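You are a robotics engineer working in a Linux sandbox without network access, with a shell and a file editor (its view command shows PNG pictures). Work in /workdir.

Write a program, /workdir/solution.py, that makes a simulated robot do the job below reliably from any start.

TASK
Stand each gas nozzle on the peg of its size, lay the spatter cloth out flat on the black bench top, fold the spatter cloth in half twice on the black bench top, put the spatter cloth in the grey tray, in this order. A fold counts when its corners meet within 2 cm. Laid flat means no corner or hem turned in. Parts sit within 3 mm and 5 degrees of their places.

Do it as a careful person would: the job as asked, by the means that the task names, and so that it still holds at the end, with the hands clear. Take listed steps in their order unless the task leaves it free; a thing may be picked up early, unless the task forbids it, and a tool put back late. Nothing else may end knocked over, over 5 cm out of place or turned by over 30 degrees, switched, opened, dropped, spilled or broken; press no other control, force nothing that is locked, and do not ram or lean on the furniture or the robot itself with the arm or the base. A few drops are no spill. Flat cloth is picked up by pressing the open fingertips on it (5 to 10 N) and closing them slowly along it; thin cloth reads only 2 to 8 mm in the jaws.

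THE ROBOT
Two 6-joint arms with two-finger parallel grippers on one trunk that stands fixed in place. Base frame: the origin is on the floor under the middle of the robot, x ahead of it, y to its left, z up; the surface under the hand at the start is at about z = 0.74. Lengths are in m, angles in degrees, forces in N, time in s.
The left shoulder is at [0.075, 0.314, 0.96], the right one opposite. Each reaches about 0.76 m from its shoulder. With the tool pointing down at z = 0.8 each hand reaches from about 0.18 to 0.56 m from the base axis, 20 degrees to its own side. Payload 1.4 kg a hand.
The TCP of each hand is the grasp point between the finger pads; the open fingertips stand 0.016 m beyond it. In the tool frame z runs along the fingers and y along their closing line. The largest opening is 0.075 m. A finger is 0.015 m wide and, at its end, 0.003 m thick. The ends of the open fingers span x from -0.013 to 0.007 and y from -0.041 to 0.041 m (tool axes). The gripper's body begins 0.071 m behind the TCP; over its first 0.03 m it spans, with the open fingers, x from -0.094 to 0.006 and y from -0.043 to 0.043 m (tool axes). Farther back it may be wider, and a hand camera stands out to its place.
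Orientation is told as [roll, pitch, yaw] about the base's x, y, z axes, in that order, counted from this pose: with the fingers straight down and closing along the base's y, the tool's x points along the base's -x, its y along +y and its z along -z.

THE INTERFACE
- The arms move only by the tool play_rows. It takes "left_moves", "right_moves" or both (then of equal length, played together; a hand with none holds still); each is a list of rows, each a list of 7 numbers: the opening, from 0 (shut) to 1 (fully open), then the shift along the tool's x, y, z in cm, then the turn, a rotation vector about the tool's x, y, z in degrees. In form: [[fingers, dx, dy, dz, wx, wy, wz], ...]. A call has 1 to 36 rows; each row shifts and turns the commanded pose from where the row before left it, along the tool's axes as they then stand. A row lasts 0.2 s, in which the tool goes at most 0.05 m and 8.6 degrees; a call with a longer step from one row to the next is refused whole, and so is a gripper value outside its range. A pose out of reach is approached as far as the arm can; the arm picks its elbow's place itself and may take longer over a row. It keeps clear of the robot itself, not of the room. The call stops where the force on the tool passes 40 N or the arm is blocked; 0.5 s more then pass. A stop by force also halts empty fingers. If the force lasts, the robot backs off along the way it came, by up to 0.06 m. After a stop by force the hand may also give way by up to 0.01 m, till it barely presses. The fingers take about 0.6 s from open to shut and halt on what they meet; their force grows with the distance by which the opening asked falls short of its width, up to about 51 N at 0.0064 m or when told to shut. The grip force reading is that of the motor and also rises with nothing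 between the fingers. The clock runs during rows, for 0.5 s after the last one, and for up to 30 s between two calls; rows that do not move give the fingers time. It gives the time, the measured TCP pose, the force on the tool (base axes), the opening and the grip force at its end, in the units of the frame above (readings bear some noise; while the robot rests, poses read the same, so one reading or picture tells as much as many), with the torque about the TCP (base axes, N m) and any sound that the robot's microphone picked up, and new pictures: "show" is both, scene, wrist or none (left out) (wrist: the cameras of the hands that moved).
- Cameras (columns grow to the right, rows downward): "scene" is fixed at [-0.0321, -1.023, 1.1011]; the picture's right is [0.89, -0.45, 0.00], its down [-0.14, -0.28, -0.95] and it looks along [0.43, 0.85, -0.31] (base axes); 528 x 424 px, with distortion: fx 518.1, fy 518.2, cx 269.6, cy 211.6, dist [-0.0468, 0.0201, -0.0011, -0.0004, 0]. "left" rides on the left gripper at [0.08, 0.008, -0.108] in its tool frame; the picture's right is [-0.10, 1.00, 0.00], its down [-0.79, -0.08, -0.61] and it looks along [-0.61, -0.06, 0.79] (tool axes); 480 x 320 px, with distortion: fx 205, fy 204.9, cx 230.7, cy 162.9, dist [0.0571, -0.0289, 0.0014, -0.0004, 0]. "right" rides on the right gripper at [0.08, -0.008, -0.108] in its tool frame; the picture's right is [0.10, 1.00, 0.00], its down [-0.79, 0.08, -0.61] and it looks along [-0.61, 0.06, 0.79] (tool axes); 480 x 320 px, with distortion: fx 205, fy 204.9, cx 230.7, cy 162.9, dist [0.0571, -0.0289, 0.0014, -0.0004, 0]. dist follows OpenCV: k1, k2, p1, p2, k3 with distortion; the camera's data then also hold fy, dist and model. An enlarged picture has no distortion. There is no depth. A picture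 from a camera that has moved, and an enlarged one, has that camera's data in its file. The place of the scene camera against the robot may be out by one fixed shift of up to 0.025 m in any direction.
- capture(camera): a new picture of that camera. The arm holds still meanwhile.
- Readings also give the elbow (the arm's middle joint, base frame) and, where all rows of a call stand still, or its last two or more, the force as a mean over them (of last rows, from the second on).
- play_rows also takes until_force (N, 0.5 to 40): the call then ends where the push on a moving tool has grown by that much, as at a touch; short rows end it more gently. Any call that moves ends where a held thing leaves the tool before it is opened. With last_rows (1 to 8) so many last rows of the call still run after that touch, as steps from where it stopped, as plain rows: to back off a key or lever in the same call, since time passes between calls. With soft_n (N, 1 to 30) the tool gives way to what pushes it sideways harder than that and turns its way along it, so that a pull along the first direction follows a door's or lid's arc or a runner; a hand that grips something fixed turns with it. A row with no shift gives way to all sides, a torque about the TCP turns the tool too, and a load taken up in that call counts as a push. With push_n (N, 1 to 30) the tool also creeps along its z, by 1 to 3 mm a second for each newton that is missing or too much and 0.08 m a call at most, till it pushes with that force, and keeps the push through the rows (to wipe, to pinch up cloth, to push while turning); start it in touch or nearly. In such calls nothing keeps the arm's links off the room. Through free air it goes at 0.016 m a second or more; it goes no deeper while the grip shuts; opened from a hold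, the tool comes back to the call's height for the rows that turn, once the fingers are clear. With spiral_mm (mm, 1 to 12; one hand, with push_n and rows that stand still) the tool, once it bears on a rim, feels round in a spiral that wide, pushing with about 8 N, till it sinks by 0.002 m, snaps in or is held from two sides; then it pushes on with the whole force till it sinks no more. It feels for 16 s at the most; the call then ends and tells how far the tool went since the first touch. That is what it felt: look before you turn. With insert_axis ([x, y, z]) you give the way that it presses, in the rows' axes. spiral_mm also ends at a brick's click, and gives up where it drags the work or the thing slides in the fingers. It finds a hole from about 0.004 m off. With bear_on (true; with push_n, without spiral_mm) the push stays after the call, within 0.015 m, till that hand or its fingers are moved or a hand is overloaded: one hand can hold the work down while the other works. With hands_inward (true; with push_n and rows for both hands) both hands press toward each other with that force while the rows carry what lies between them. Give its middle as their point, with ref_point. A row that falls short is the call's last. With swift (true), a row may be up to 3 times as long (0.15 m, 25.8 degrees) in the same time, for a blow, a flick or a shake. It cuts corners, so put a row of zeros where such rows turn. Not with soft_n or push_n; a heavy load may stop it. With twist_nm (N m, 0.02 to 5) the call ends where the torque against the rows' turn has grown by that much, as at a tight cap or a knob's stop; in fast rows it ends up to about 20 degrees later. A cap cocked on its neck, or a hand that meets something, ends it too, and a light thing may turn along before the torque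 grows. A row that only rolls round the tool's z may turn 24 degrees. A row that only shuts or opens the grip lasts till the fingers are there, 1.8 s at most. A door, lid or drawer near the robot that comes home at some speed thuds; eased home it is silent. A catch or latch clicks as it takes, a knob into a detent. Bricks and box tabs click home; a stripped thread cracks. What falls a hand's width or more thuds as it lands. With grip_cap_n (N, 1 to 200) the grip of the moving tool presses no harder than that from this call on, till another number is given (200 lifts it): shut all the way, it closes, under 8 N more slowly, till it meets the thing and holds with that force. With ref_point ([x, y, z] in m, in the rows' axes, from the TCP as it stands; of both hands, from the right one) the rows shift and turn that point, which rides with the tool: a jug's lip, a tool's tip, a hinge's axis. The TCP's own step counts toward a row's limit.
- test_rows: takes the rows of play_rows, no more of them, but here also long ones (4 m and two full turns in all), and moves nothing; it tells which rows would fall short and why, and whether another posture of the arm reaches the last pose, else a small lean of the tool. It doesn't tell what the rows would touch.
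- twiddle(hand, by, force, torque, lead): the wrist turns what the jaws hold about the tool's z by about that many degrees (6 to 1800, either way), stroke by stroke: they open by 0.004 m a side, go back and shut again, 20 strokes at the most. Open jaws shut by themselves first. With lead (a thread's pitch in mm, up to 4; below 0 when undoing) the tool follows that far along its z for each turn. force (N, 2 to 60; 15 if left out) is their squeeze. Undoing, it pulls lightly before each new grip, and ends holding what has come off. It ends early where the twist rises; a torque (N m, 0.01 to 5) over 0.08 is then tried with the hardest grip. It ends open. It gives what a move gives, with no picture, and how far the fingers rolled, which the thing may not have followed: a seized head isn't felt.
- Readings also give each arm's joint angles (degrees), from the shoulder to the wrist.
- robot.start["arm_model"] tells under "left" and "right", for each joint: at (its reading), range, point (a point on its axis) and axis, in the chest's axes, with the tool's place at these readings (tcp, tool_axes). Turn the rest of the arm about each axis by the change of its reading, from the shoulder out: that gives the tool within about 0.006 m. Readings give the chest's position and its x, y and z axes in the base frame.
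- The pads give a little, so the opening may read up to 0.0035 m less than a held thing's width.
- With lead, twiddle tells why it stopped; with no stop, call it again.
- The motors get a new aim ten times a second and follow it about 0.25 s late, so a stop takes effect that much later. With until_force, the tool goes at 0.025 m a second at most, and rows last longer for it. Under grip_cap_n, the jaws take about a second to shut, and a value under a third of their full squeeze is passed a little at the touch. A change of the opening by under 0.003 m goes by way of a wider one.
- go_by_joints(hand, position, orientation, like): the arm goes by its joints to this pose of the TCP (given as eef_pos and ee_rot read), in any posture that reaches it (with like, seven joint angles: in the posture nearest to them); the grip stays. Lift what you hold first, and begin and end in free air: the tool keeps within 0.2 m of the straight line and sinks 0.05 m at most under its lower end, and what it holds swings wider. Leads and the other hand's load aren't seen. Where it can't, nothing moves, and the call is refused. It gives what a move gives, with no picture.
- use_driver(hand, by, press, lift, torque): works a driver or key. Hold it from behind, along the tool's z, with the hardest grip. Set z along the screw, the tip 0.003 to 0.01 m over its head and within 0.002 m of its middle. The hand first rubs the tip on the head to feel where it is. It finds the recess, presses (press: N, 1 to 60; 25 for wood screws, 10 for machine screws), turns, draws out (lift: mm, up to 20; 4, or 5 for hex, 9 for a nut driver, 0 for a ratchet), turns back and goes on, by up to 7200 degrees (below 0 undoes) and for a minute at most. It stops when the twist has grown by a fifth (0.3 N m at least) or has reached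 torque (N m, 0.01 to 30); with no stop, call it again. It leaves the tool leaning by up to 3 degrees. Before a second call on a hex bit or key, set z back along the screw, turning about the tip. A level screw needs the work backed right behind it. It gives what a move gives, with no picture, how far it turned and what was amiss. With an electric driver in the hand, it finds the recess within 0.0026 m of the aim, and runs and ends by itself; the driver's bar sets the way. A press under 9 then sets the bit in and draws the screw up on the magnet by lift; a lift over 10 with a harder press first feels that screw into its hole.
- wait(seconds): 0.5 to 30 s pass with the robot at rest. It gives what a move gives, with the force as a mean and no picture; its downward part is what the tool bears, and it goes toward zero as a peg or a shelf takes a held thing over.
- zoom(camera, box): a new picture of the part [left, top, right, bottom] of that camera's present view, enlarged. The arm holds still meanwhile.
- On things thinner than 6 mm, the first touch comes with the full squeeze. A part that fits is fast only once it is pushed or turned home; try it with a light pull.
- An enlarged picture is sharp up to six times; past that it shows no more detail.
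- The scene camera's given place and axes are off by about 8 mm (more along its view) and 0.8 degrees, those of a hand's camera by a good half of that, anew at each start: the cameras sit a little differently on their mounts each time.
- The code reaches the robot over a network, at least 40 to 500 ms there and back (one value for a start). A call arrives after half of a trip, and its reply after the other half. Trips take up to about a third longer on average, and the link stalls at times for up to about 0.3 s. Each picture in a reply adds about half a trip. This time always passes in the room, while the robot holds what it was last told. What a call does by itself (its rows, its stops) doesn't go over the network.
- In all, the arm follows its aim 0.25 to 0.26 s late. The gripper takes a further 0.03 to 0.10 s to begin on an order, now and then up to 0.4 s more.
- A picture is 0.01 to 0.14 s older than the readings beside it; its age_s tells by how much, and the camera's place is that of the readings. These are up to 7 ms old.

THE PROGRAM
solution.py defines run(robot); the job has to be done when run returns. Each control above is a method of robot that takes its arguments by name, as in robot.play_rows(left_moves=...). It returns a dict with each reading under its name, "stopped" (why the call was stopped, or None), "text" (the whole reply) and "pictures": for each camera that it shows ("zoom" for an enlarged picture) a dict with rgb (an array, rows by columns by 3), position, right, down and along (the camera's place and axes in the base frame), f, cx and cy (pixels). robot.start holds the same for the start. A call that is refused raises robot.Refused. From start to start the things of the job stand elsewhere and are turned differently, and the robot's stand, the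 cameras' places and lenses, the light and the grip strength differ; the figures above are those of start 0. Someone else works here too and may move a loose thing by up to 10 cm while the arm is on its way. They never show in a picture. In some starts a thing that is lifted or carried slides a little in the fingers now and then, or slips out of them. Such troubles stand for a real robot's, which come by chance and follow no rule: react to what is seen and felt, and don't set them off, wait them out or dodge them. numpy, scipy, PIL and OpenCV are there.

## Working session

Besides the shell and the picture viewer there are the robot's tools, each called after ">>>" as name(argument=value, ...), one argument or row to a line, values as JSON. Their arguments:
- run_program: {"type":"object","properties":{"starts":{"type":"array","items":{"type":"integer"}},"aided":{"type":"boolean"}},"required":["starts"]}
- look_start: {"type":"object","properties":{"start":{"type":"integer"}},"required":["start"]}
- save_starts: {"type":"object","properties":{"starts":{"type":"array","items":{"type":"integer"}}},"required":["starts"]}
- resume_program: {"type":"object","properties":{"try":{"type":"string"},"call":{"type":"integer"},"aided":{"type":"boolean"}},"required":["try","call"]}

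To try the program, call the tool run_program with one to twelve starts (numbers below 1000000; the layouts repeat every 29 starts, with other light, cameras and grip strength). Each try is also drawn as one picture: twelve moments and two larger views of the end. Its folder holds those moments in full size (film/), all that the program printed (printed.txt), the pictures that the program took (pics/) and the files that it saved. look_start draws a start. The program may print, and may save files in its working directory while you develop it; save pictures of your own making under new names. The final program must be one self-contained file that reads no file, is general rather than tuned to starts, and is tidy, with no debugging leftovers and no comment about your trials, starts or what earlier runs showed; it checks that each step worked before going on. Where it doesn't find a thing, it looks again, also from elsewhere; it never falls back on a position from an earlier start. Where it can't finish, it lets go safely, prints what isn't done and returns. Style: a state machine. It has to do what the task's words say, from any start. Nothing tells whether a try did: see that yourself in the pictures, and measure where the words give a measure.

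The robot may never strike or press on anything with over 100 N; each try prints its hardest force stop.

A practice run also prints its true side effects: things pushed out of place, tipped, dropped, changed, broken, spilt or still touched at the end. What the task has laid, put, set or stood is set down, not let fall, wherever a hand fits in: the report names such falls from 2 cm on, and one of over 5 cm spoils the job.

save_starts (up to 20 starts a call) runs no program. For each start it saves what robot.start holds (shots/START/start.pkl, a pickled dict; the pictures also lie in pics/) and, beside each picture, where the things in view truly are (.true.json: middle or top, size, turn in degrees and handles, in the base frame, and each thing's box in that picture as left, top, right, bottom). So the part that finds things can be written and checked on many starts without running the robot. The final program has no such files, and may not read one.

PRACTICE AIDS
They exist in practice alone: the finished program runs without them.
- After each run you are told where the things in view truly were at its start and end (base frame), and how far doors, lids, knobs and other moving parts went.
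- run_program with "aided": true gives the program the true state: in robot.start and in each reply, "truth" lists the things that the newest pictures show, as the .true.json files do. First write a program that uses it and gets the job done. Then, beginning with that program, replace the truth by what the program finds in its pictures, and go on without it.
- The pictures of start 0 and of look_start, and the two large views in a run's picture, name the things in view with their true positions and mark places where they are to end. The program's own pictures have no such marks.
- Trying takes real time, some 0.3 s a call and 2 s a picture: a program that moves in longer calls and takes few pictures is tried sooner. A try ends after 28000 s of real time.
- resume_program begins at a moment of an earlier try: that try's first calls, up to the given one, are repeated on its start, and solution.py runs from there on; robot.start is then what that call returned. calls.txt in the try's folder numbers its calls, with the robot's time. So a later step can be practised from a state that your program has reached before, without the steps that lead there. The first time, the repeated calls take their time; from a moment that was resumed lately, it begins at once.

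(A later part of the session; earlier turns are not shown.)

```bash
cd /workdir; wc -l src/*.py; cat src/70_cloth.py
```

```text
   124 src/10_head.py
   424 src/20_vision.py
   275 src/25_cloth.py
   396 src/30_arm.py
   155 src/40_hands.py
    73 src/50_survey.py
   380 src/60_nozzles.py
   717 src/70_cloth.py
   189 src/90_job.py
  2733 total


# ---------------------------------------------------------------- working the cloth

class Pinch:
    """How a corner is taken: the jaws' opening and where they are set against its hems."""

    def __init__(self, along, inward, top=0.0015, within=0.05, force=8.0):
        self.opening, self.force = 0.045, force
        self.along, self.inward, self.top, self.within = along, inward, top, within

    def goal(self, arm, corner):
        """Both fingertips on the cloth, closing along the first hem."""
        place = corner.inside(self.along, self.inward)
        return place, arm.tilted(place, wrapped(heading(corner.ways[0]) + 90, 180))

    def find(self, view, guess):
        return guess.on_outline(cloth_edges(view, BENCH + self.top), self.within)

    def holds(self, arm):
        return arm.width > 0.0009


class FlapPinch(Pinch):
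    """For a corner that lies on top of other cloth."""

    def find(self, view, guess):
        return guess.on_cloth(view)


class HemPinch(Pinch):
    """For a corner that may be rolled in."""

    def find(self, view, guess):
        return super().find(view, guess) or guess


class BlindPinch(Pinch):
    """For a place that is no true corner."""

    def find(self, view, guess):
        return guess


class EdgePinch:
    """One fingertip stands on the layers; the other pushes their edge toward it from the bench."""

    def __init__(self, opening, bite, rise, least):
        self.opening, self.bite, self.rise, self.least = opening, bite, rise, least
        self.top = max(0.002, rise / 2)

    def goal(self, edge, R):
        inward = edge.ways[1]
        slope = self.rise / self.opening * np.sign(R[:2, 1] @ inward)
        return edge.inside(0, self.bite - self.opening / 2), turn(rolling_axis(R) * slope) @ R

    def holds(self, arm):
        return arm.width > self.least


class Hold:
    """A long hem in both hands: their distance and how much sooner each lands."""

    def __init__(self, span, leads=(0.0, 0.0)):
        self.span, self.leads = span, leads


class ClothWork:
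    """Lays the cloth flat, folds it and puts it in the tray."""

    HEM, FREE_CORNER = Pinch(0.033, 0.013), HemPinch(0.033, 0.013, within=0.06)
    NEAR_HEM, FAR_HEM = HemPinch(0.033, 0.013), HemPinch(0.033, 0.04)
    FLAPS = [FlapPinch(0.031, inward, top=0.003, force=force)
             for inward, force in ((0.0125, 4.5), (0.01, 3.5), (0.0125, 3.5))]
    TOP_HEM = HemPinch(0.033, 0.02, top=0.003, force=4.5)
    TIP = BlindPinch(0.035, 0.0)
    END = EdgePinch(0.055, 0.044, 0.0025, 0.0009)

    def __init__(self, left, right, room):
        self.left, self.right, self.room = left, right, room
        self.arms = (left, right)
        self.hands = Hands(left, right)
        self.near = max(0.24, room.strip.point(-PLATE[0] / 2)[0] + 0.003)
        self.middle = room.strip.p[1] - 0.275
        self.passes = []  # which hems have been laid so far
        self.depth = SHORT  # how far the bench is free ahead of the near hem's place
        self.wiped = []  # the corners so treated since the last pass
        self.drawn = False  # whether the far hem has been drawn out since the last pass
        self.lifts = 0  # for the first fold
        self.misses = 0  # pinches of the folded cloth that left a layer behind
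        self.seek_flaps = True
        self.leads = {left: 0.005, right: 0.005}  # of the pinch for the first fold past a side's middle

    # ---- looking

    def other(self, arm):
        return self.left if arm is self.right else self.right

    def look(self, arm, around=None, margin=0.0):
        view = arm.look(around, margin)
        view.hide(self.room.strip.space())
        for body in self.other(arm).bodies():
            view.hide(body)
        return view

    def find_tray(self):
        for x, y, yaw in ((0.08, -0.28, -80), (0.0, -0.42, 0), (0.1, -0.1, -80), (0.15, -0.5, -20)):
            view = self.right.look_from([self.near + x, self.middle + y, 1.01], yaw, 0.0)
            self.room.add(view)
            tray = Tray(view)
            if tray.found:
                self.room.tray = tray
                return
        raise Trouble('the tray is not to be seen')

    def look_ahead(self):
        """Maps the back of the bench from the side, where the fingers do not hide it."""
        self.right.park()
        self.left.reach_out([self.near + 0.17, max(self.middle - 0.1, -0.08), 0.99], -85, 0.0)
        self.room.add(self.look(self.left))

    def outline_from(self, arm, lie, size, z=BENCH + 0.002):
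        """The outline of cloth of about this size and lie, from as many places as it takes to see it whole."""
        self.other(arm).park()
        views, places = [], round_the_corners(rectangle(*lie, *size), 0.025) if lie else None
        for attempt in range(4):
            if places is None:
                arm.reach_out([self.near + 0.05 * attempt, max(self.middle + 0.04, -0.06), 0.99],
                              -20 * attempt, 0.0)
            else:
                arm.travel(*arm.vantage(places, self.near + 0.28), grip=0.0)
            views.append(self.look(arm))
            self.room.add(views[-1])
            outline = Outline(views[-1:], z)
            if outline.found and outline.whole:
                return outline
            outline = Outline(views, z)
            if outline.found and outline.whole and attempt:
                break
            if outline.found:
                places = round_the_corners(outline.polygon(), 0.02 + 0.015 * attempt)
        if not outline.found:
            raise Trouble('the cloth is not to be seen')
        return outline

    def overview(self, lie=None):
        """The outline of the open or once folded cloth."""
        return self.outline_from(self.left, lie, (LONG, SHORT / 2))

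    def find_corner(self, arm, guess, pinch):
        """The corner as seen from where the hand is, else from the sides."""
        for yaw in (None, -70 * arm.side, 0, 70 * arm.side):
            if yaw is None and not clear_of_stand(arm.camera(), guess.p - [0.02, 0]):
                continue
            if yaw is not None:
                place = [max(guess.p[0], 0.27), guess.p[1] + 0.02 * np.sign(yaw)]
                arm.travel(*arm.stretched(place, 0.11, pointing(yaw)), height=0.86)
            corner = pinch.find(self.look(arm, [at(guess.p, BENCH)], pinch.within + 0.04), guess)
            if corner is not None:
                return corner
        raise Trouble('a corner of the cloth is not where it was')

    # ---- taking hold

    def clear_of_things(self, arm, corner, pinch):
        """The corner, moved along its hem till the fingers there stay off the tray and the strip."""
        clearance, body = self.room.clearances(), gripper_points(pinch.opening)

        def room(moved):
            place, R = pinch.goal(arm, moved)
            points = body @ R.T + tips_at(place, 0.0, R)[0]
            return min(clearance(points[points[:, 2] < BENCH + TRAY_HEIGHT + 0.005]).min(), 0.01)

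        options = [Corner(corner.inside(shift, 0), corner.ways) for shift in np.arange(0, 0.085, 0.01)]
        return max(options, key=room)

    def take(self, corners, pinch):
        """Pinches the cloth at a corner for each arm named; gives the corners as they were taken."""
        corners, taken = dict(corners), {}
        todo = list(corners)
        for attempt in range(3):
            hands = Hands(*todo)
            hands.hover([pinch.goal(arm, corners[arm]) for arm in todo], 0.075, pinch.opening)
            for arm in todo:
                corners[arm] = self.find_corner(arm, corners[arm], pinch)
                taken[arm] = self.clear_of_things(arm, corners[arm], pinch)
            hands.pinch([pinch.goal(arm, taken[arm]) for arm in todo], pinch.opening,
                        pinch.force + 1.5 * attempt, pinch.top)
            todo = [arm for arm in todo if not pinch.holds(arm)]
            if not todo:
                return taken
            Hands(*todo).let_go(pinch.opening, 0.04)
        raise Trouble('the fingers get no hold on the cloth')

    def carry(self, hands, legs, step=0.025):
        hands.go(legs, 0.0, step)
        if min(arm.width for arm in hands.arms) < 0.0004:
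            raise Trouble('the cloth has slipped out')

    def put_down(self):
        """Lays whatever cloth the hands hold on the bench and takes them off it."""
        clearance = self.room.clearances()
        holding = [arm for arm in self.arms if arm.grip == 0 and arm.width > 0.0004]
        if holding:
            tips = [arm.tips() for arm in holding]
            back = np.clip(min(tip[0] for tip in tips) - self.near, 0, tips[0][2] - BENCH)
            places = [tip[:2] - [back, 0] for tip in tips]
            Hands(*holding).follow([[
                tips_at(place, 0.012 if clearance([place])[0] > 0.03 else 0.045, arm.pose()[1])
                for arm, place in zip(holding, places)]], 0.0, 0.015)
            Hands(*holding).let_go()
        for arm in self.arms:
            if arm.tips()[2] < BENCH + 0.06:
                Hands(arm).rise(0.08, arm.grip)

    def abreast(self, places, height, axes):
        """Poses with the fingertips over two places, both tilted as far as reach asks."""
        for tilt in (*range(0, 91, 5), *range(-5, -31, -5)):
            forward = turn([0, -np.radians(tilt), 0])
            poses = [tips_at(place, height, forward @ R) for place, R in zip(places, axes)]
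            if all(arm.reaches(*pose) for arm, pose in zip(self.arms, poses)):
                return poses
        raise Trouble('the hands do not reach far enough')

    # ---- laying flat

    def choose_place(self):
        """Picks the place for the flat cloth that leaves the most room round it."""
        clearance = self.room.clearances()

        def worth(y):
            sides = round_trip(rectangle((self.near + SHORT / 2 - 0.015, y), 0, SHORT - 0.03, LONG))
            rooms = np.minimum(clearance(sides), 0.04)
            return rooms[sides[:, 0] < self.near + 0.28].min() + 0.3 * rooms.min() - 0.05 * abs(y)

        self.middle = max(self.room.strip.p[1] - np.arange(0.24, 0.34, 0.004), key=worth)
        clearance = self.room.clearances(low_things=False)
        hem = np.array([self.near, self.middle]) + np.linspace([0, -LONG / 2], [0, LONG / 2], 30)
        self.depth = max([depth for depth in np.arange(0.3, 0.351, 0.005)
                          if clearance(hem + [depth, 0]).min() > 0.02], default=0.3)

    def take_flap(self, arm, flap, other, free):
        """Pinches the flap, and tugs at it while the other hand watches that the free corner stays."""
        outward = unit(free.p - flap.p)
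        other.reach_out([max(free.p[0], 0.26), free.p[1] + 0.07 * other.side, 0.9], 0, 0.6)

        def extent():
            return (cloth_edges(self.look(other)) @ outward).max(initial=-1.0)

        for pinch in self.FLAPS:
            flap = self.take({arm: flap}, pinch)[arm]
            place, R, before = arm.tips()[:2], arm.pose()[1], extent()
            self.carry(Hands(arm), [[tips_at(place, 0.03, R)], [tips_at(place - outward * 0.03, 0.05, R)]], 0.015)
            if before - extent() < 0.012:
                return
            self.carry(Hands(arm), [[tips_at(place, height, R)] for height in (0.03, 0.012)], 0.015)
            Hands(arm).let_go(pinch.opening, 0.06)
        raise Trouble('the flap does not come up by itself')

    def take_turned_hem(self, free, flap):
        """Takes the free corner and the flap that the other end of its long hem forms."""
        first, second = self.arms if flap.p[1] > free.p[1] else self.arms[::-1]
        self.take_flap(first, Corner(flap.p, flap.ways[::-1]), second, free)
        R = first.pose()[1]
        aside = first.stretched(free.inside(0.32, 0.08), 0.12, pointing(heading(rolling_axis(R)) / 2))
        self.carry(Hands(first), [[aside]], 0.02)
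        taken = self.take({second: free}, self.FREE_CORNER)[second]
        Hands(second).rise(0.1, 0.0)
        short = max(0.0, (taken.p - free.p) @ free.ways[0] - 0.005)
        return Hold(0.36 - short, [self.TURNED * (arm is first) for arm in self.arms])

    def take_hem(self, ends, pinch):
        self.take(zip(self.arms, ends), pinch)
        span = min(0.372, length(self.left.tips() - self.right.tips()) + 0.005)
        return Hold(span)

    def widest_tips(self, outline):
        """Two tips of the outline, far apart and in reach, each with its way inward."""
        pairs = [sorted(pair, key=lambda end: -end.p[1]) for pair in outline.vertex_pairs(0.13, LONG)]
        if not pairs:
            raise Trouble('the cloth lies in a heap')
        ends = max(pairs, key=lambda pair: pair[0].p[1] - pair[1].p[1] - 0.3 * max(end.p[0] for end in pair))
        return [Corner(end.p, [unit(outline.hull.mean(0) - end.p), end.ways[1]]) for end in ends]

    TURNED = 0.055  # the lead of a hand that holds its corner turned over
    # ways of a held hem in stages: ahead of the near hem's place, height, and backward tilt
    DRAPE = [[(0.04, 0.1, 0)], [(0.12, 0.2, 0), (0.22, 0.34, 0), (0.35, 0.34, 0), (0.35, 0.31, 0)],
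             [(0.26, 0.265, 0), (0.17, 0.2, 20), (0.09, 0.115, 25), (-0.005, 0.035, 8)], [(0.013, 0.009, 0)]]
    NEAR_LIFT = [[(0.04, 0.11, 0)], [(-0.005, 0.035, 0)], [(0.013, 0.009, 0)]]
    FAR_LIFT = [[(0.33, 0.08, 0)], [(0.305, 0.049, 0)], [(0.285, 0.009, 0)]]

    def held_out(self, path, hold):
        """Legs that hold a long hem out across the cloth's place; the tilt lines the pinch up with the cloth."""
        legs = []
        for ahead, height, back in path:
            x = self.near + ahead * (self.depth / SHORT if height < 0.1 else 1.0)
            places = [(x + lead * (height < 0.2), self.middle + arm.side * hold.span / 2)
                      for arm, lead in zip(self.arms, hold.leads)]
            legs.append(self.abreast(places, height, [pointing(0, 0 if lead else -back) for lead in hold.leads]))
        return legs

    def lay(self, way, hold):
        """Takes the held hem along its way, no wider than the cloth allows; gives where it lets go.

        The hands land moving inward, so that the corners beyond the fingers trail outward.
        """
        self.wiped, self.drawn = [], False
        self.hands.follow(self.held_out(way[0], hold), 0.0)
        allowed = length(self.left.tips() - self.right.tips())
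        if allowed < hold.span - 0.02:
            hold.span = allowed - 0.01
        for stage in way[1:-1]:
            self.carry(self.hands, self.held_out(stage, hold), 0.023)
        hold.span -= 0.02
        self.carry(self.hands, self.held_out(way[-1], hold), 0.01)
        places = [arm.tips()[:2] for arm in self.arms]
        self.hands.let_go(0.045, 0.07)
        return places

    def smooth(self, places, out, beyond=(0.0, 0.0), draws=(0.012, 0.012)):
< truncated lines 332-463 >
...th is not where it was')
        return Corner(edge.inside(0, np.median(inward)), edge.ways)

    def measure_sides(self, corners):
        """The two corners and the middle of each hand's side, as that hand sees them."""
        sides = {self.left: (corners[0], corners[3]), self.right: (corners[1], corners[2])}
        middles = [self.middle_of(*ends, -arm.side) for arm, ends in sides.items()]
        self.hands.hover([(edge.inside(0, 0.02), arm.tilted(edge.p, heading(edge.ways[1])))
                          for arm, edge in zip(self.arms, middles)], 0.078, self.RIDGE)
        for k, (arm, ends) in enumerate(sides.items()):
            edges = cloth_edges(self.look(arm), BENCH + 0.0015)
            sides[arm] = [end.on_outline(edges, 0.05, (0.012, 0.07)) or end for end in ends]
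            middles[k] = self.onto_edge(self.middle_of(*sides[arm], -arm.side), edges)
        return sides, middles

    def imbalance(self, arm, ends):
        """How much longer the near half of the held side is than the far half, or None."""
        edges, tips = cloth_edges(self.look(arm), BENCH + 0.0015), arm.tips()[:2]
        guesses = [Corner(end.p + unit(tips - end.p) * self.RIDGE, end.ways) for end in ends]
        near, far = (guess.on_outline(edges, 0.05, (0.008, 0.05)) for guess in guesses)
        if near is None or far is None or max(near.blunt, far.blunt) > 0.008:
            return None
        return length(near.p - tips) - length(far.p - tips)

    def take_middles(self, corners):
        """Pinches up a ridge at the middle of each short side; gives the places."""
        sides, middles = self.measure_sides(corners)
        places = [edge.inside(self.leads[arm], 0.02) for arm, edge in zip(self.arms, middles)]
        goals = {arm: (place, arm.tilted(place, heading(edge.ways[1])))
                 for arm, place, edge in zip(self.arms, places, middles)}
        todo = list(self.arms)
        for attempt in range(3):
            Hands(*todo).hover([goals[arm] for arm in todo], 0.06, self.RIDGE)
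            Hands(*todo).pinch([goals[arm] for arm in todo], self.RIDGE, 9.0 + attempt, 0.0015)
            todo = [arm for arm in todo if not self.HEM.holds(arm)]
            if not todo:
                break
            Hands(*todo).let_go(self.RIDGE, 0.04)
        self.carry(self.hands, [[tips_at(place, 0.06, R) for place, R in goals.values()]], 0.015)
        imbalances = [self.imbalance(arm, sides[arm]) or 0.0 for arm in self.arms]
        self.lifts += 1
        if np.abs(np.subtract(imbalances, 0.003)).max() > 0.009 + 0.002 * self.lifts ** 1.5:
            for arm, imbalance in zip(self.arms, imbalances):
                self.leads[arm] -= 0.18 * imbalance
            raise Trouble('the cloth is not held at its middle')
        return places

    def fold_first(self, corners):
        """Lifts the cloth by the middles of its short sides and lays it down toward the robot.

        The hands come down along an arc, so that both halves trail behind the crease.
        """
        self.passes = ['spread']
        places = self.take_middles(corners)
        end = np.array([max(0.28, self.near), self.middle])
        span = length(self.left.tips()[:2] - self.right.tips()[:2]) + 0.004
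        hang = (SHORT - self.RIDGE) / 2 + 0.002
        axes = [pointing(heading(places[1] - places[0]) + half) for half in (0, 180)]
        self.carry(self.hands, [self.abreast(places, height, axes) for height in (0.09, hang + 0.05)], 0.02)

        def leg(share, height):
            tilt = turn([0, -np.radians(25 * max(share, 0)), 0])
            return self.abreast([end + [(hang + 0.09) * (1 - share), arm.side * span / 2]
                                 for arm in self.arms], height,
                                [tilt @ pointing(-90 * arm.side) for arm in self.arms])

        run_up = min(0.12, (self.near - 0.225) * 2.5)
        self.carry(self.hands, [leg(-run_up, hang + 0.05), leg(0.0, hang + 0.03)], 0.02)
        self.carry(self.hands, [leg(share, 0.012 + (hang - 0.012) * rise)
                                for share, rise in self.LAYING], 0.015)
        self.hands.let_go(0.025)

    @staticmethod
    def is_halved(corners):
        """Whether the outline, seen along the crease, is that of the cloth with its corners met."""
        near, crease, far, hems = side_lengths(corners) - [SHORT / 2, LONG] * 2
        return (max(abs(near), abs(far)) < 0.026 and abs(near + far) < 0.038 and abs(crease) < 0.035
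                and -0.03 < hems < 0.045 and max(corner.blunt for corner in corners) < 0.04)

    @staticmethod
    def is_still_halved(outline):
        size = np.sort(cv2.minAreaRect(outline.hull.astype(np.float32))[1])
        return abs(size[0] - SHORT / 2 - 0.02) < 0.05 and abs(size[1] - LONG) < 0.08

    # ---- turning on the bench

    def slide_round(self, start, ends, size, fingers, top):
        """Slides the folded cloth from a (middle, yaw) to the best of the (cost, middle, yaw)."""
        clearance = self.room.clearances()

        def room(middle, yaw):
            sides = round_trip(rectangle(middle, yaw, *size))
            return min(clearance(sides).min(), sides[:, 0].min() - self.near + 0.04, 0.02)

        _, *end = max(ends, key=lambda option: room(*option[1:]) - option[0])
        offsets = np.mgrid[-4:5, -4:9].reshape(2, -1).T * 0.01
        legs = []
        for share in np.linspace(0, 1, 7):
            middle, yaw = (first + (last - first) * share for first, last in zip(start, end))
            if 0 < share < 1:
                middle = middle + max(offsets, key=lambda o: room(middle + o, yaw) - 0.3 * length(o))
            goals = [fingers(arm, middle, yaw, share) for arm in self.arms]
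            legs.append([(place, arm.stretched(place, 0.0, R)[1])
                         for arm, (place, R) in zip(self.arms, goals)])
        self.hands.slide(legs, top)
        return end

    def turn_lengthways(self, corners):
        """Turns the once folded cloth till its long side points ahead."""
        def fingers(arm, middle, yaw, share):
            place = middle - direction(yaw) * 0.125 * arm.side
            return place, arm.leaning(at(place, 0), pointing(yaw + 45 - 45 * arm.side), 20 * share)

        self.look_ahead()
        ends = []
        for y, yaw in itertools.product(self.middle + np.arange(-0.2, 0.15, 0.01), range(-35, 1, 5)):
            box = rectangle((0.0, y), yaw, LONG, SHORT / 2)
            if box[0, 1] < self.room.strip.p[1] - 0.17:
                x = self.near - 0.015 - box[:, 0].min()
                ends.append((1e-4 * abs(yaw + 10) + 0.05 * abs(y), np.array([x, y]), yaw))
        return self.slide_round(middle_and_yaw(corners), ends, (LONG, SHORT / 2), fingers, 0.003)

    def turn_to_tray(self, corners):
        """Turns the twice folded cloth till its last crease faces the tray."""
        def fingers(arm, middle, yaw, share):
            return middle + direction(yaw + 40) * 0.085 * arm.side, pointing(np.clip(yaw - 50, -50, 55))

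        tray = self.room.tray
        ends = [(4e-4 * abs(off) + 0.1 * (far - 0.3) + 0.1 * abs(aside),
                 tray.p + direction(tray.yaw + 90 + off) * far + [aside, 0], tray.yaw + 90 + off)
                for off in range(-20, 21, 5) for far in (0.3, 0.32) for aside in (-0.03, 0, 0.03)]
        return self.slide_round(middle_and_yaw(corners), ends, (LONG / 2, SHORT / 2), fingers, 0.005)

    # ---- the second fold

    INSET = 0.022  # of the fingers from the long sides
    DRAW = 0.9
    OVER = np.array([-0.004, 0.007])

    def facing(self, places, height, way):
        """Poses of both hands that face each other and close along the way."""
        return [tips_at(place, height, pointing(heading(way) - 90 * arm.side, 28))
                for arm, place in zip(self.arms, places)]

    def take_end(self, corners, way, pinch):
        """Pinches all layers at the near end; gives the corners as they lay."""
        ends = list(corners[:2])
        axes = [R for _, R in self.facing([end.p for end in ends], 0.0, way)]

        def goals():
            return [pinch.goal(Corner(end.p - across(way) * arm.side * self.INSET, [across(way), way]), R)
                    for arm, end, R in zip(self.arms, ends, axes)]

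        self.hands.hover(goals(), 0.06, pinch.opening)
        for k, arm in enumerate(self.arms):
            edges = cloth_edges(self.look(arm, [at(ends[k].p, BENCH)], 0.07), BENCH + pinch.top * 1.5)
            ends[k] = ends[k].on_outline(edges, 0.05) or ends[k]
        self.hands.pinch(goals(), pinch.opening, 9.0, pinch.top, [way * self.DRAW] * 2, pinch.rise)
        return ends

    def find_far_end(self, guesses, within):
        """The far corners, each as its own hand sees it, else as the other hand does."""
        edges = [cloth_edges(self.look(arm)) for arm in self.arms]
        return [guess.on_outline(edges[k], within, (0.01, 0.06))
                or guess.on_outline(edges[1 - k], within, (0.01, 0.06))
                for k, guess in enumerate(guesses)]

    def fold_second(self, corners):
        """Carries the near end over onto the far end, which the lift first draws into reach."""
        way = unit(corners[0].ways[1] + corners[1].ways[1])
        ends = self.take_end(corners, way, self.END)
        tips = np.array([arm.tips()[:2] for arm in self.arms])
        holds = np.array([[(end.p - place) @ way, (place - ends[0].p) @ across(way)]
                          for place, end in zip(tips, ends)]) + self.OVER
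        base = tips - way * max(0.0, tips[:, 0].min() - 0.265) / way[0]
        self.carry(self.hands, [self.facing(tips, 0.05, way)], 0.015)
        self.carry(self.hands, [self.facing(base + way * ahead, height, way) for ahead, height in
                                ((0.0, 0.1), (0.0, 0.25), (0.01, 0.17), (0.06, 0.12))], 0.02)
        far = [Corner(place + way * 0.24 + across(way) * arm.side * 0.025,
                      [-across(way) * arm.side, -way]) for arm, place in zip(self.arms, base)]
        for within, path in ((0.1, ((0.08, 0.08), (0.035, 0.045))), (0.03, ((0.012, 0.022), (0.0, 0.018)))):
            found = self.find_far_end(far, within)
            if found[0] is None and within > 0.05:
                raise Trouble('the far end of the cloth is not to be seen')
            far[0] = found[0] or far[0]
            if None not in found and abs(length(found[0].p - found[1].p) - SHORT / 2) < 0.03:
                way = -across(unit(found[0].p - found[1].p))
            far[1] = Corner(far[0].p - across(way) * SHORT / 2, far[1].ways)
            goals = far[0].p + holds @ np.array([way, across(way)])
            self.carry(self.hands, [self.facing(goals - way * short, height, way) for short, height in path],
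                       0.015)
        self.hands.follow([self.facing(goals, 0.016, way)], 0.0, 0.01)
        self.shed(goals, way)
        return far[0].p - way * LONG / 4 - across(way) * SHORT / 4, heading(way)

    def shed(self, places, way):
        """Opens the jaws and draws them forward off the end, which lays it out."""
        self.hands.play(self.hands.grips([0.1, 0.2, 0.3, 0.3]))
        self.hands.go([self.facing(places + way * ahead, up, way)
                       for ahead, up in ((0.025, 0.016), (0.05, 0.02), (0.07, 0.05), (0.05, 0.11))], 0.3, 0.01)

    def wipe(self, corners):
        """Holds the cloth down where its creases meet and strokes the layers out to their corners."""
        hub, way = corners[1].p, unit(corners[3].p - corners[0].p + corners[2].p - corners[1].p)
        slant, far = unit(corners[3].p - hub), length(corners[3].p - hub)
        axes = [R for _, R in self.facing([hub, hub], 0.0, direction(min(heading(way), 0)))]
        path = [(place, self.left.stretched(place, 0.0, axes[0])[1])
                for place in hub + np.linspace(0.16, far + 0.005, 5)[:, None] * slant]
        self.stroke(self.left, path, (hub + slant * 0.04, axes[1]), 0.005, 3)

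    # ---- into the tray

    # of each try: how far from the crease's middle, the packet's height, and the least width that will do
    CREASE_PINCHES = [(0.022, 0.008, 0.008), (0.03, 0.005, 0.008), (0.01, 0.003, 0.006), (0.022, 0.006, 0.002)]

    def packet(self, lie):
        """The outline of the twice folded cloth."""
        return self.outline_from(self.right, lie, (LONG / 2, SHORT / 2), BENCH + 0.005)

    @staticmethod
    def is_quartered(corners, slack=1.0):
        lengths = side_lengths(corners) - [SHORT / 2 + 0.005, LONG / 2 + 0.008] * 2
        return np.abs(lengths).max() < 0.025 * slack

    def faces_tray(self, corners):
        middle, yaw = middle_and_yaw(corners)
        tray = self.room.tray
        return abs(yaw - 90 - tray.yaw) < 32 and abs((middle - tray.p) @ across(tray.way)) < 0.08

    def is_in_tray(self):
        """Whether the whole outline of the cloth is seen inside the tray's rim."""
        tray = self.room.tray
        self.right.reach_out(at(tray.p - [0.08, 0], 0.98), 0, 0.0)
        outline = Outline([self.look(self.right)], BENCH + 0.015)
        if not outline.found:
            raise Trouble('the cloth is not to be seen')
        extent = np.abs((outline.hull - tray.p) @ np.array([tray.way, across(tray.way)]).T).max()
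        return extent < TRAY_SIDE / 2 + 0.012

    def put_in_tray(self, corners):
        """Draws the folded cloth by the middle of its last crease low over the tray's rim."""
        arm, tray = self.right, self.room.tray
        shift, rise, least = self.CREASE_PINCHES[min(self.misses, len(self.CREASE_PINCHES) - 1)]
        pinch = EdgePinch(0.058, 0.042, rise, least)
        hands, edge = Hands(arm), self.middle_of(corners[0], corners[1], 1)
        edge.p = edge.inside(shift, 0)
        if self.room.clearances()([edge.inside(0, -0.02)])[0] < 0.015:
            raise Trouble('the folded cloth lies too near the tray')
        R = arm.tilted(edge.p, heading(edge.ways[0]))
        hands.hover([pinch.goal(edge, R)], 0.075, pinch.opening)
        edge = self.onto_edge(edge, cloth_edges(self.look(arm, [at(edge.p, BENCH)], 0.07), BENCH + 0.008))
        hands.pinch([pinch.goal(edge, R)], pinch.opening, 13.0, pinch.top, [edge.ways[1] * self.DRAW], pinch.rise)
        if not pinch.holds(arm):
            hands.let_go(pinch.opening)
            self.misses += 1
            raise Trouble('the fingers do not hold all layers of the cloth')
        start, end = arm.tips()[:2], tray.p + tray.way * 0.09
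        yaws = heading(edge.ways[0]), tray.yaw
        legs = [[arm.stretched(start + (end - start) * share, height,
                               pointing(np.interp(share, (0, 1), yaws)))]
                for share, height in ((0.0, 0.03), (0.05, 0.1), (0.2, 0.118), (0.8, 0.118), (1.0, 0.05),
                                      (1.0, 0.022))]
        self.carry(hands, legs[:1], 0.02)
        self.carry(hands, legs[1:5], 0.02)
        self.carry(hands, legs[5:], 0.015)
        hands.let_go(0.026, 0.14)
```

```bash
cd /workdir; cat src/90_job.py; cat src/40_hands.py; cat /tmp/ed.py
```

```text
# ---------------------------------------------------------------- the job

class Job:
    """The state machine. A state does one step or check and gives the next state."""

    STEPS = ('stand the nozzles on their pegs', 'lay the cloth flat', 'fold the cloth once',
             'fold the cloth twice', 'put the cloth in the tray')

    def __init__(self, robot):
        link = Link(robot)
        self.left, self.right = Arm(link, 'left'), Arm(link, 'right')
        self.troubles = (Trouble, robot.Refused)
        self.nozzles = self.cloth = self.outline = self.corners = self.lie = None
        self.done = 0  # of the steps
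        # how often a state may be entered, and the state that follows trouble in it
        self.rules = {
            self.survey: (3, self.survey),
            self.find_nozzles: (12, self.find_nozzles),
            self.move_nozzle: (20, self.find_nozzles),
            self.find_tray: (2, self.find_tray),
            self.check_flat: (36, self.check_flat),
            self.spread_out: (7, self.check_flat),
            self.lay_near_hem: (12, self.check_flat),
            self.lay_far_hem: (5, self.check_flat),
            self.draw_far_hem: (8, self.check_flat),
            self.wipe_corner: (20, self.check_flat),
            self.fold_first: (5, self.check_flat),
            self.check_halved: (12, self.check_halved),
            self.unfold: (3, self.check_flat),
            self.turn_lengthways: (5, self.check_halved),
            self.fold_second: (4, self.check_halved),
            self.wipe: (8, self.check_quartered),
            self.check_quartered: (12, self.check_quartered),
            self.turn_to_tray: (3, self.check_quartered),
            self.put_in_tray: (5, self.wipe),
            self.check_tray: (3, self.check_tray),
        }

    def run(self, state):
        visits = collections.Counter()
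        while state is not None and visits[state] < self.rules[state][0]:
            visits[state] += 1
            try:
                state = state()
            except self.troubles as trouble:
                print(f'{state.__name__}: {trouble}')
                self.free_hands()
                state = self.rules[state][1]
        self.free_hands()
        for arm in (self.left, self.right):
            arm.park()
        if self.done < len(self.STEPS):
            print('Not done:', '; '.join(self.STEPS[self.done:]))

    def free_hands(self):
        work = self.cloth or self.nozzles
        if work is not None:
            work.put_down()

    # ---- the nozzles

    def survey(self):
        survey = Survey(self.left, self.right)
        if not survey.make():
            raise Trouble('the peg strip is not seen well enough')
        self.right.park()
        self.nozzles = NozzleWork(self.left, survey.strip, Room(survey.strip))
        return self.find_nozzles

    def find_nozzles(self):
        self.nozzles.search()
        if len(self.nozzles.seated) == len(SIZES):
            self.done = 1
            return self.find_tray
        if not self.nozzles.loose:
            raise Trouble('a nozzle is not to be seen')
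        return self.move_nozzle

    def move_nozzle(self):
        self.nozzles.move_one()
        return self.move_nozzle if self.nozzles.loose else self.find_nozzles

    # ---- the cloth

    def find_tray(self):
        self.left.park()
        self.cloth = ClothWork(self.left, self.right, self.nozzles.room)
        self.cloth.find_tray()
        self.cloth.look_ahead()
        return self.check_flat

    def check_flat(self):
        if len(self.cloth.passes) % 3 == 1:
            self.cloth.find_tray()
        self.outline = self.cloth.overview()
        self.corners, self.done = self.outline.corners(), 1
        if not self.cloth.is_spread(self.outline, self.corners):
            return self.spread_out
        if not self.cloth.is_flat(self.corners):
            if self.cloth.corner_to_wipe(self.corners) is not None:
                return self.wipe_corner
            if self.cloth.far_hem_is_loose(self.corners):
                return self.draw_far_hem
            return self.lay_far_hem if self.cloth.far_hem_is_due(self.corners) else self.lay_near_hem
        self.done = 2
        return self.fold_first

    def spread_out(self):
        self.cloth.spread_out(self.outline)
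        return self.check_flat

    def lay_near_hem(self):
        self.cloth.lay_near_hem(self.corners)
        return self.check_flat

    def lay_far_hem(self):
        self.cloth.lay_far_hem(self.corners)
        return self.check_flat

    def draw_far_hem(self):
        self.cloth.draw_far_hem(self.corners)
        return self.check_flat

    def wipe_corner(self):
        self.cloth.wipe_corner(self.corners, self.cloth.corner_to_wipe(self.corners))
        return self.check_flat

    def fold_first(self):
        self.lie = None
        self.cloth.fold_first(self.corners)
        return self.check_halved

    def check_halved(self):
        self.outline = self.cloth.overview(self.lie)
        yaw = self.outline.lengthways(-45)
        self.corners = self.outline.corners(yaw)
        self.lie = middle_and_yaw(self.corners)
        if not (self.cloth.is_halved(self.corners) or self.done == 3 and self.cloth.is_still_halved(self.outline)):
            return self.unfold
        self.done = 3
        return self.turn_lengthways if yaw < -45 else self.fold_second

    def unfold(self):
        self.cloth.spread_out(self.outline, across(direction(middle_and_yaw(self.corners)[1])))
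        return self.check_flat

    def turn_lengthways(self):
        self.lie = self.cloth.turn_lengthways(self.corners)
        return self.check_halved

    def fold_second(self):
        self.lie = self.cloth.fold_second(self.corners)
        return self.wipe

    def look_at_packet(self):
        self.corners = self.cloth.packet(self.lie).corners(self.lie[1])
        self.lie = middle_and_yaw(self.corners)

    def wipe(self):
        self.look_at_packet()
        self.cloth.wipe(self.corners)
        return self.check_quartered

    def check_quartered(self):
        self.look_at_packet()
        if self.done < 4 and not self.cloth.is_quartered(self.corners, 1.5):
            return self.wipe
        self.done = 4
        self.cloth.find_tray()
        return self.put_in_tray if self.cloth.faces_tray(self.corners) else self.turn_to_tray

    def turn_to_tray(self):
        self.lie = self.cloth.turn_to_tray(self.corners)
        return self.check_quartered

    def put_in_tray(self):
        self.cloth.put_in_tray(self.corners)
        return self.check_tray

    def check_tray(self):
        if self.cloth.is_in_tray():
            self.done = 5


def run(robot):
    job = Job(robot)
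    job.run(job.survey)


# ---------------------------------------------------------------- handling cloth

STILL = [0.0] * 6


class Hands:
    """One or two arms that move in step."""

    def __init__(self, *arms):
        self.arms, self.link = arms, arms[0].link

    def follow(self, legs, grip, step=0.03, **options):
        """Goes through legs of one pose for each arm."""
        counts, last = [], [arm.pose() for arm in self.arms]
        legs = [[arm.eased(np.asarray(p, float), R) for arm, (p, R) in zip(self.arms, leg)] for leg in legs]
        for leg in legs:
            counts.append(max(row_count(np.subtract(p, p0), turn_vector(R0.T @ R), step)
                              for (p0, R0), (p, R) in zip(last, leg)))
            last = leg
        return self.link.play({arm: arm.rows([(*leg[k], grip) for leg in legs], counts=counts)
                               for k, arm in enumerate(self.arms)}, **options)

    def go(self, legs, grip, step=0.03):
        """Like follow, but makes sure that the hands get there."""
        for _ in range(3):
            stopped = self.follow(legs, grip, step)
            if stopped:
                raise Trouble(f'a move was stopped: {stopped}')
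            gaps = [length(arm.pose()[0] - p) for arm, (p, _) in zip(self.arms, legs[-1])]
            if max(gaps) < 0.025:
                return
            legs = legs[-1:]
        raise Trouble('the hands do not get to their places')

    def hover(self, goals, height, opening):
        """Brings the fingertips over (place, axes), by way of a safe height."""
        ends = [tips_at(place, height, R) for place, R in goals]
        poses, legs = [arm.pose() for arm in self.arms], []
        if max(length((p - end)[:2]) for (p, _), (end, _) in zip(poses, ends)) > 0.06:
            legs.append([(raised(p, max(p[2], 0.86)), R) for p, R in poses])
            legs.append([([max(end[0], 0.3), end[1] + 0.02 * arm.side, 0.87], R)
                         for arm, (end, R) in zip(self.arms, ends)])
        self.go(legs + [ends], opening / FULL_OPENING, 0.045)

    def nudge(self, changes, grip, count):
        """Rows that shift and turn each arm's command by a small change (base axes)."""
        moves = {}
        for arm, change in zip(self.arms, changes):
            R = arm.reading()[1]
            moves[arm] = [[grip, *(R.T @ change[:3] * 100 / count),
                           *np.degrees(R.T @ change[3:] / count)]] * count
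        return moves

    def play(self, *parts):
        return self.link.play({arm: sum((part[arm] for part in parts), []) for arm in self.arms})

    def grips(self, values):
        return {arm: [[value, *STILL] for value in values] for arm in self.arms}

    def press(self, goals, opening, force, top):
        """Sets the open fingertips down at (place, axes) so that both bear alike."""
        grip = opening / FULL_OPENING
        slopes = [R[2, 1] for _, R in goals]
        goals = [(place, turn(rolling_axis(R) * arm.roll) @ R)
                 for arm, (place, R) in zip(self.arms, goals)]
        for height, step in ((0.04, 0.03), (0.012, 0.015), (0.012, 0.015)):
            self.follow([[tips_at(place, top + height, R) for place, R in goals]], grip, step)
        gaps = [np.r_[tips_at(place, top, R)[0] - arm.pose()[0], turn_vector(R @ arm.pose()[1].T)]
                for arm, (place, R) in zip(self.arms, goals)]
        presses = [arm.yielding(force) for arm in self.arms]
        self.play(self.nudge(gaps, grip, 4), self.nudge(presses, grip, 6), self.grips([grip] * 2))
        rolls = [0.0] * len(self.arms)
        for _ in range(7):
            changes = []
            for k, arm in enumerate(self.arms):
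                lack, lean = force - arm.value('ft_force')[2], arm.tip_moment()
                uneven = abs(lean) > 0.25 * force * opening and lack < force / 2
                if uneven and rolls[k] is not None:
                    turned = rolls[k] * lean < 0
                    roll = -rolls[k] / 2 if turned else rolls[k] or np.sign(lean) * 0.011
                    rolls[k] = roll if abs(roll) > 0.004 else None
                else:
                    roll = 0.0
                changes.append(arm.yielding(np.clip(lack, -6, 6) * (abs(lack) > 2))
                               + np.r_[0, 0, 0, rolling_axis(arm.pose()[1]) * roll])
            if not np.any(changes):
                break
            self.play(self.nudge(changes, grip, 2), self.grips([grip]))
        for arm, slope in zip(self.arms, slopes):
            arm.roll = float(np.clip(arm.pose()[1][2, 1] - slope, -0.035, 0.035))
        return presses

    def closing(self, arm, count, draw, rise):
        """Rows that shut the jaws; with a draw, that fingertip stands still and higher by the rise."""
        R, width = arm.reading()[1], arm.width
        widths = np.linspace(width, 0, count + 1)
        rolls = np.diff(np.minimum(rise / np.maximum(widths, 0.001), 0.18)) * np.sign(R[:2, 1] @ draw)
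        rows = []
        for grip, roll in zip(widths[1:] / FULL_OPENING, rolls):
            swing = rolling_axis(R) * roll
            shift = at(draw, 0) * width / 2 / count - np.cross(swing, R[:, 2] * TIP)
            rows.append([min(grip, 1.0), *(R.T @ shift * 100), *np.degrees(R.T @ swing)])
            R = turn(swing) @ R
        return rows

    def pinch(self, goals, opening, force=8.0, top=0.002, draws=None, rise=0.0):
        """Presses the open fingertips on the cloth and shuts them slowly along it."""
        presses = self.press(goals, opening, force, top)
        draws = draws or [np.zeros(2)] * len(self.arms)
        for _ in range(3):
            count = int(max(arm.width for arm in self.arms) / 0.0045) + 1
            closing = {arm: self.closing(arm, count, draw, rise) for arm, draw in zip(self.arms, draws)}
            if not self.play(closing, self.grips([0.0] * 2)):
                break
            again = self.nudge(presses, 0.0, 4)
            self.play({arm: [[arm.width / FULL_OPENING, *row[1:]] for row in rows]
                       for arm, rows in again.items()})
        self.play(self.nudge([-press for press in presses], 0.0, 3))

    def let_go(self, opening=0.04, rise=0.08):
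        grip = opening / FULL_OPENING
        self.play(self.grips([grip * share for share in (0.25, 0.5, 0.75, 1, 1)]))
        self.rise(rise, grip)

    def rise(self, height, grip):
        poses = [arm.pose() for arm in self.arms]
        self.follow([[(p + UP * 0.025, R) for p, R in poses],
                     [(raised(p, p[2] + height), R) for p, R in poses]], grip, 0.02)

    def set_down(self, goals, top, force):
        """Brings the shut fingertips down on the cloth at (place, axes) to bear with this force."""
        for _ in range(2):
            self.follow([[tips_at(place, top + 0.012, R) for place, R in goals]], 0.0, 0.015)
        changes = [np.r_[0, 0, BENCH + top - arm.tips()[2], 0, 0, 0] + arm.yielding(force)
                   for arm in self.arms]
        self.play(self.nudge(changes, 0.0, 5), self.grips([0.0] * 2))

    def lift_off(self, force, height=0.09):
        self.play(self.nudge([np.r_[0, 0, 0.006, 0, 0, 0] - arm.yielding(force)
                              for arm in self.arms], 0.0, 3))
        self.rise(height, 0.0)

    def slide(self, legs, top, force=4.0):
        """Presses the shut fingertips on the cloth and takes it through legs of (place, axes)."""
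        self.hover(legs[0], 0.06, 0.0)
        self.set_down(legs[0], top, force)
        for leg in legs[1:]:
            lacks = [np.clip(force - arm.value('ft_force')[2], -4, 3) for arm in self.arms]
            goals = [tips_at(place, arm.tips()[2] - BENCH, R) for arm, (place, R) in zip(self.arms, leg)]
            extra = [arm.yielding(0.7 * lack) for arm, lack in zip(self.arms, lacks)]
            self.follow([[(p + more[:3], turn(more[3:]) @ R)
                          for (p, R), more in zip(goals, extra)]], 0.0, 0.012)
        self.lift_off(force)
import re
def sub(path, old, new, count=1):
    s=open(path).read()
    assert old in s, (path, old[:60])
    open(path,'w').write(s.replace(old,new,count))
def cut(path, start, end, new):
    s=open(path).read(); i=s.index(start); j=s.index(end,i)
    open(path,'w').write(s[:i]+new+s[j:])
```

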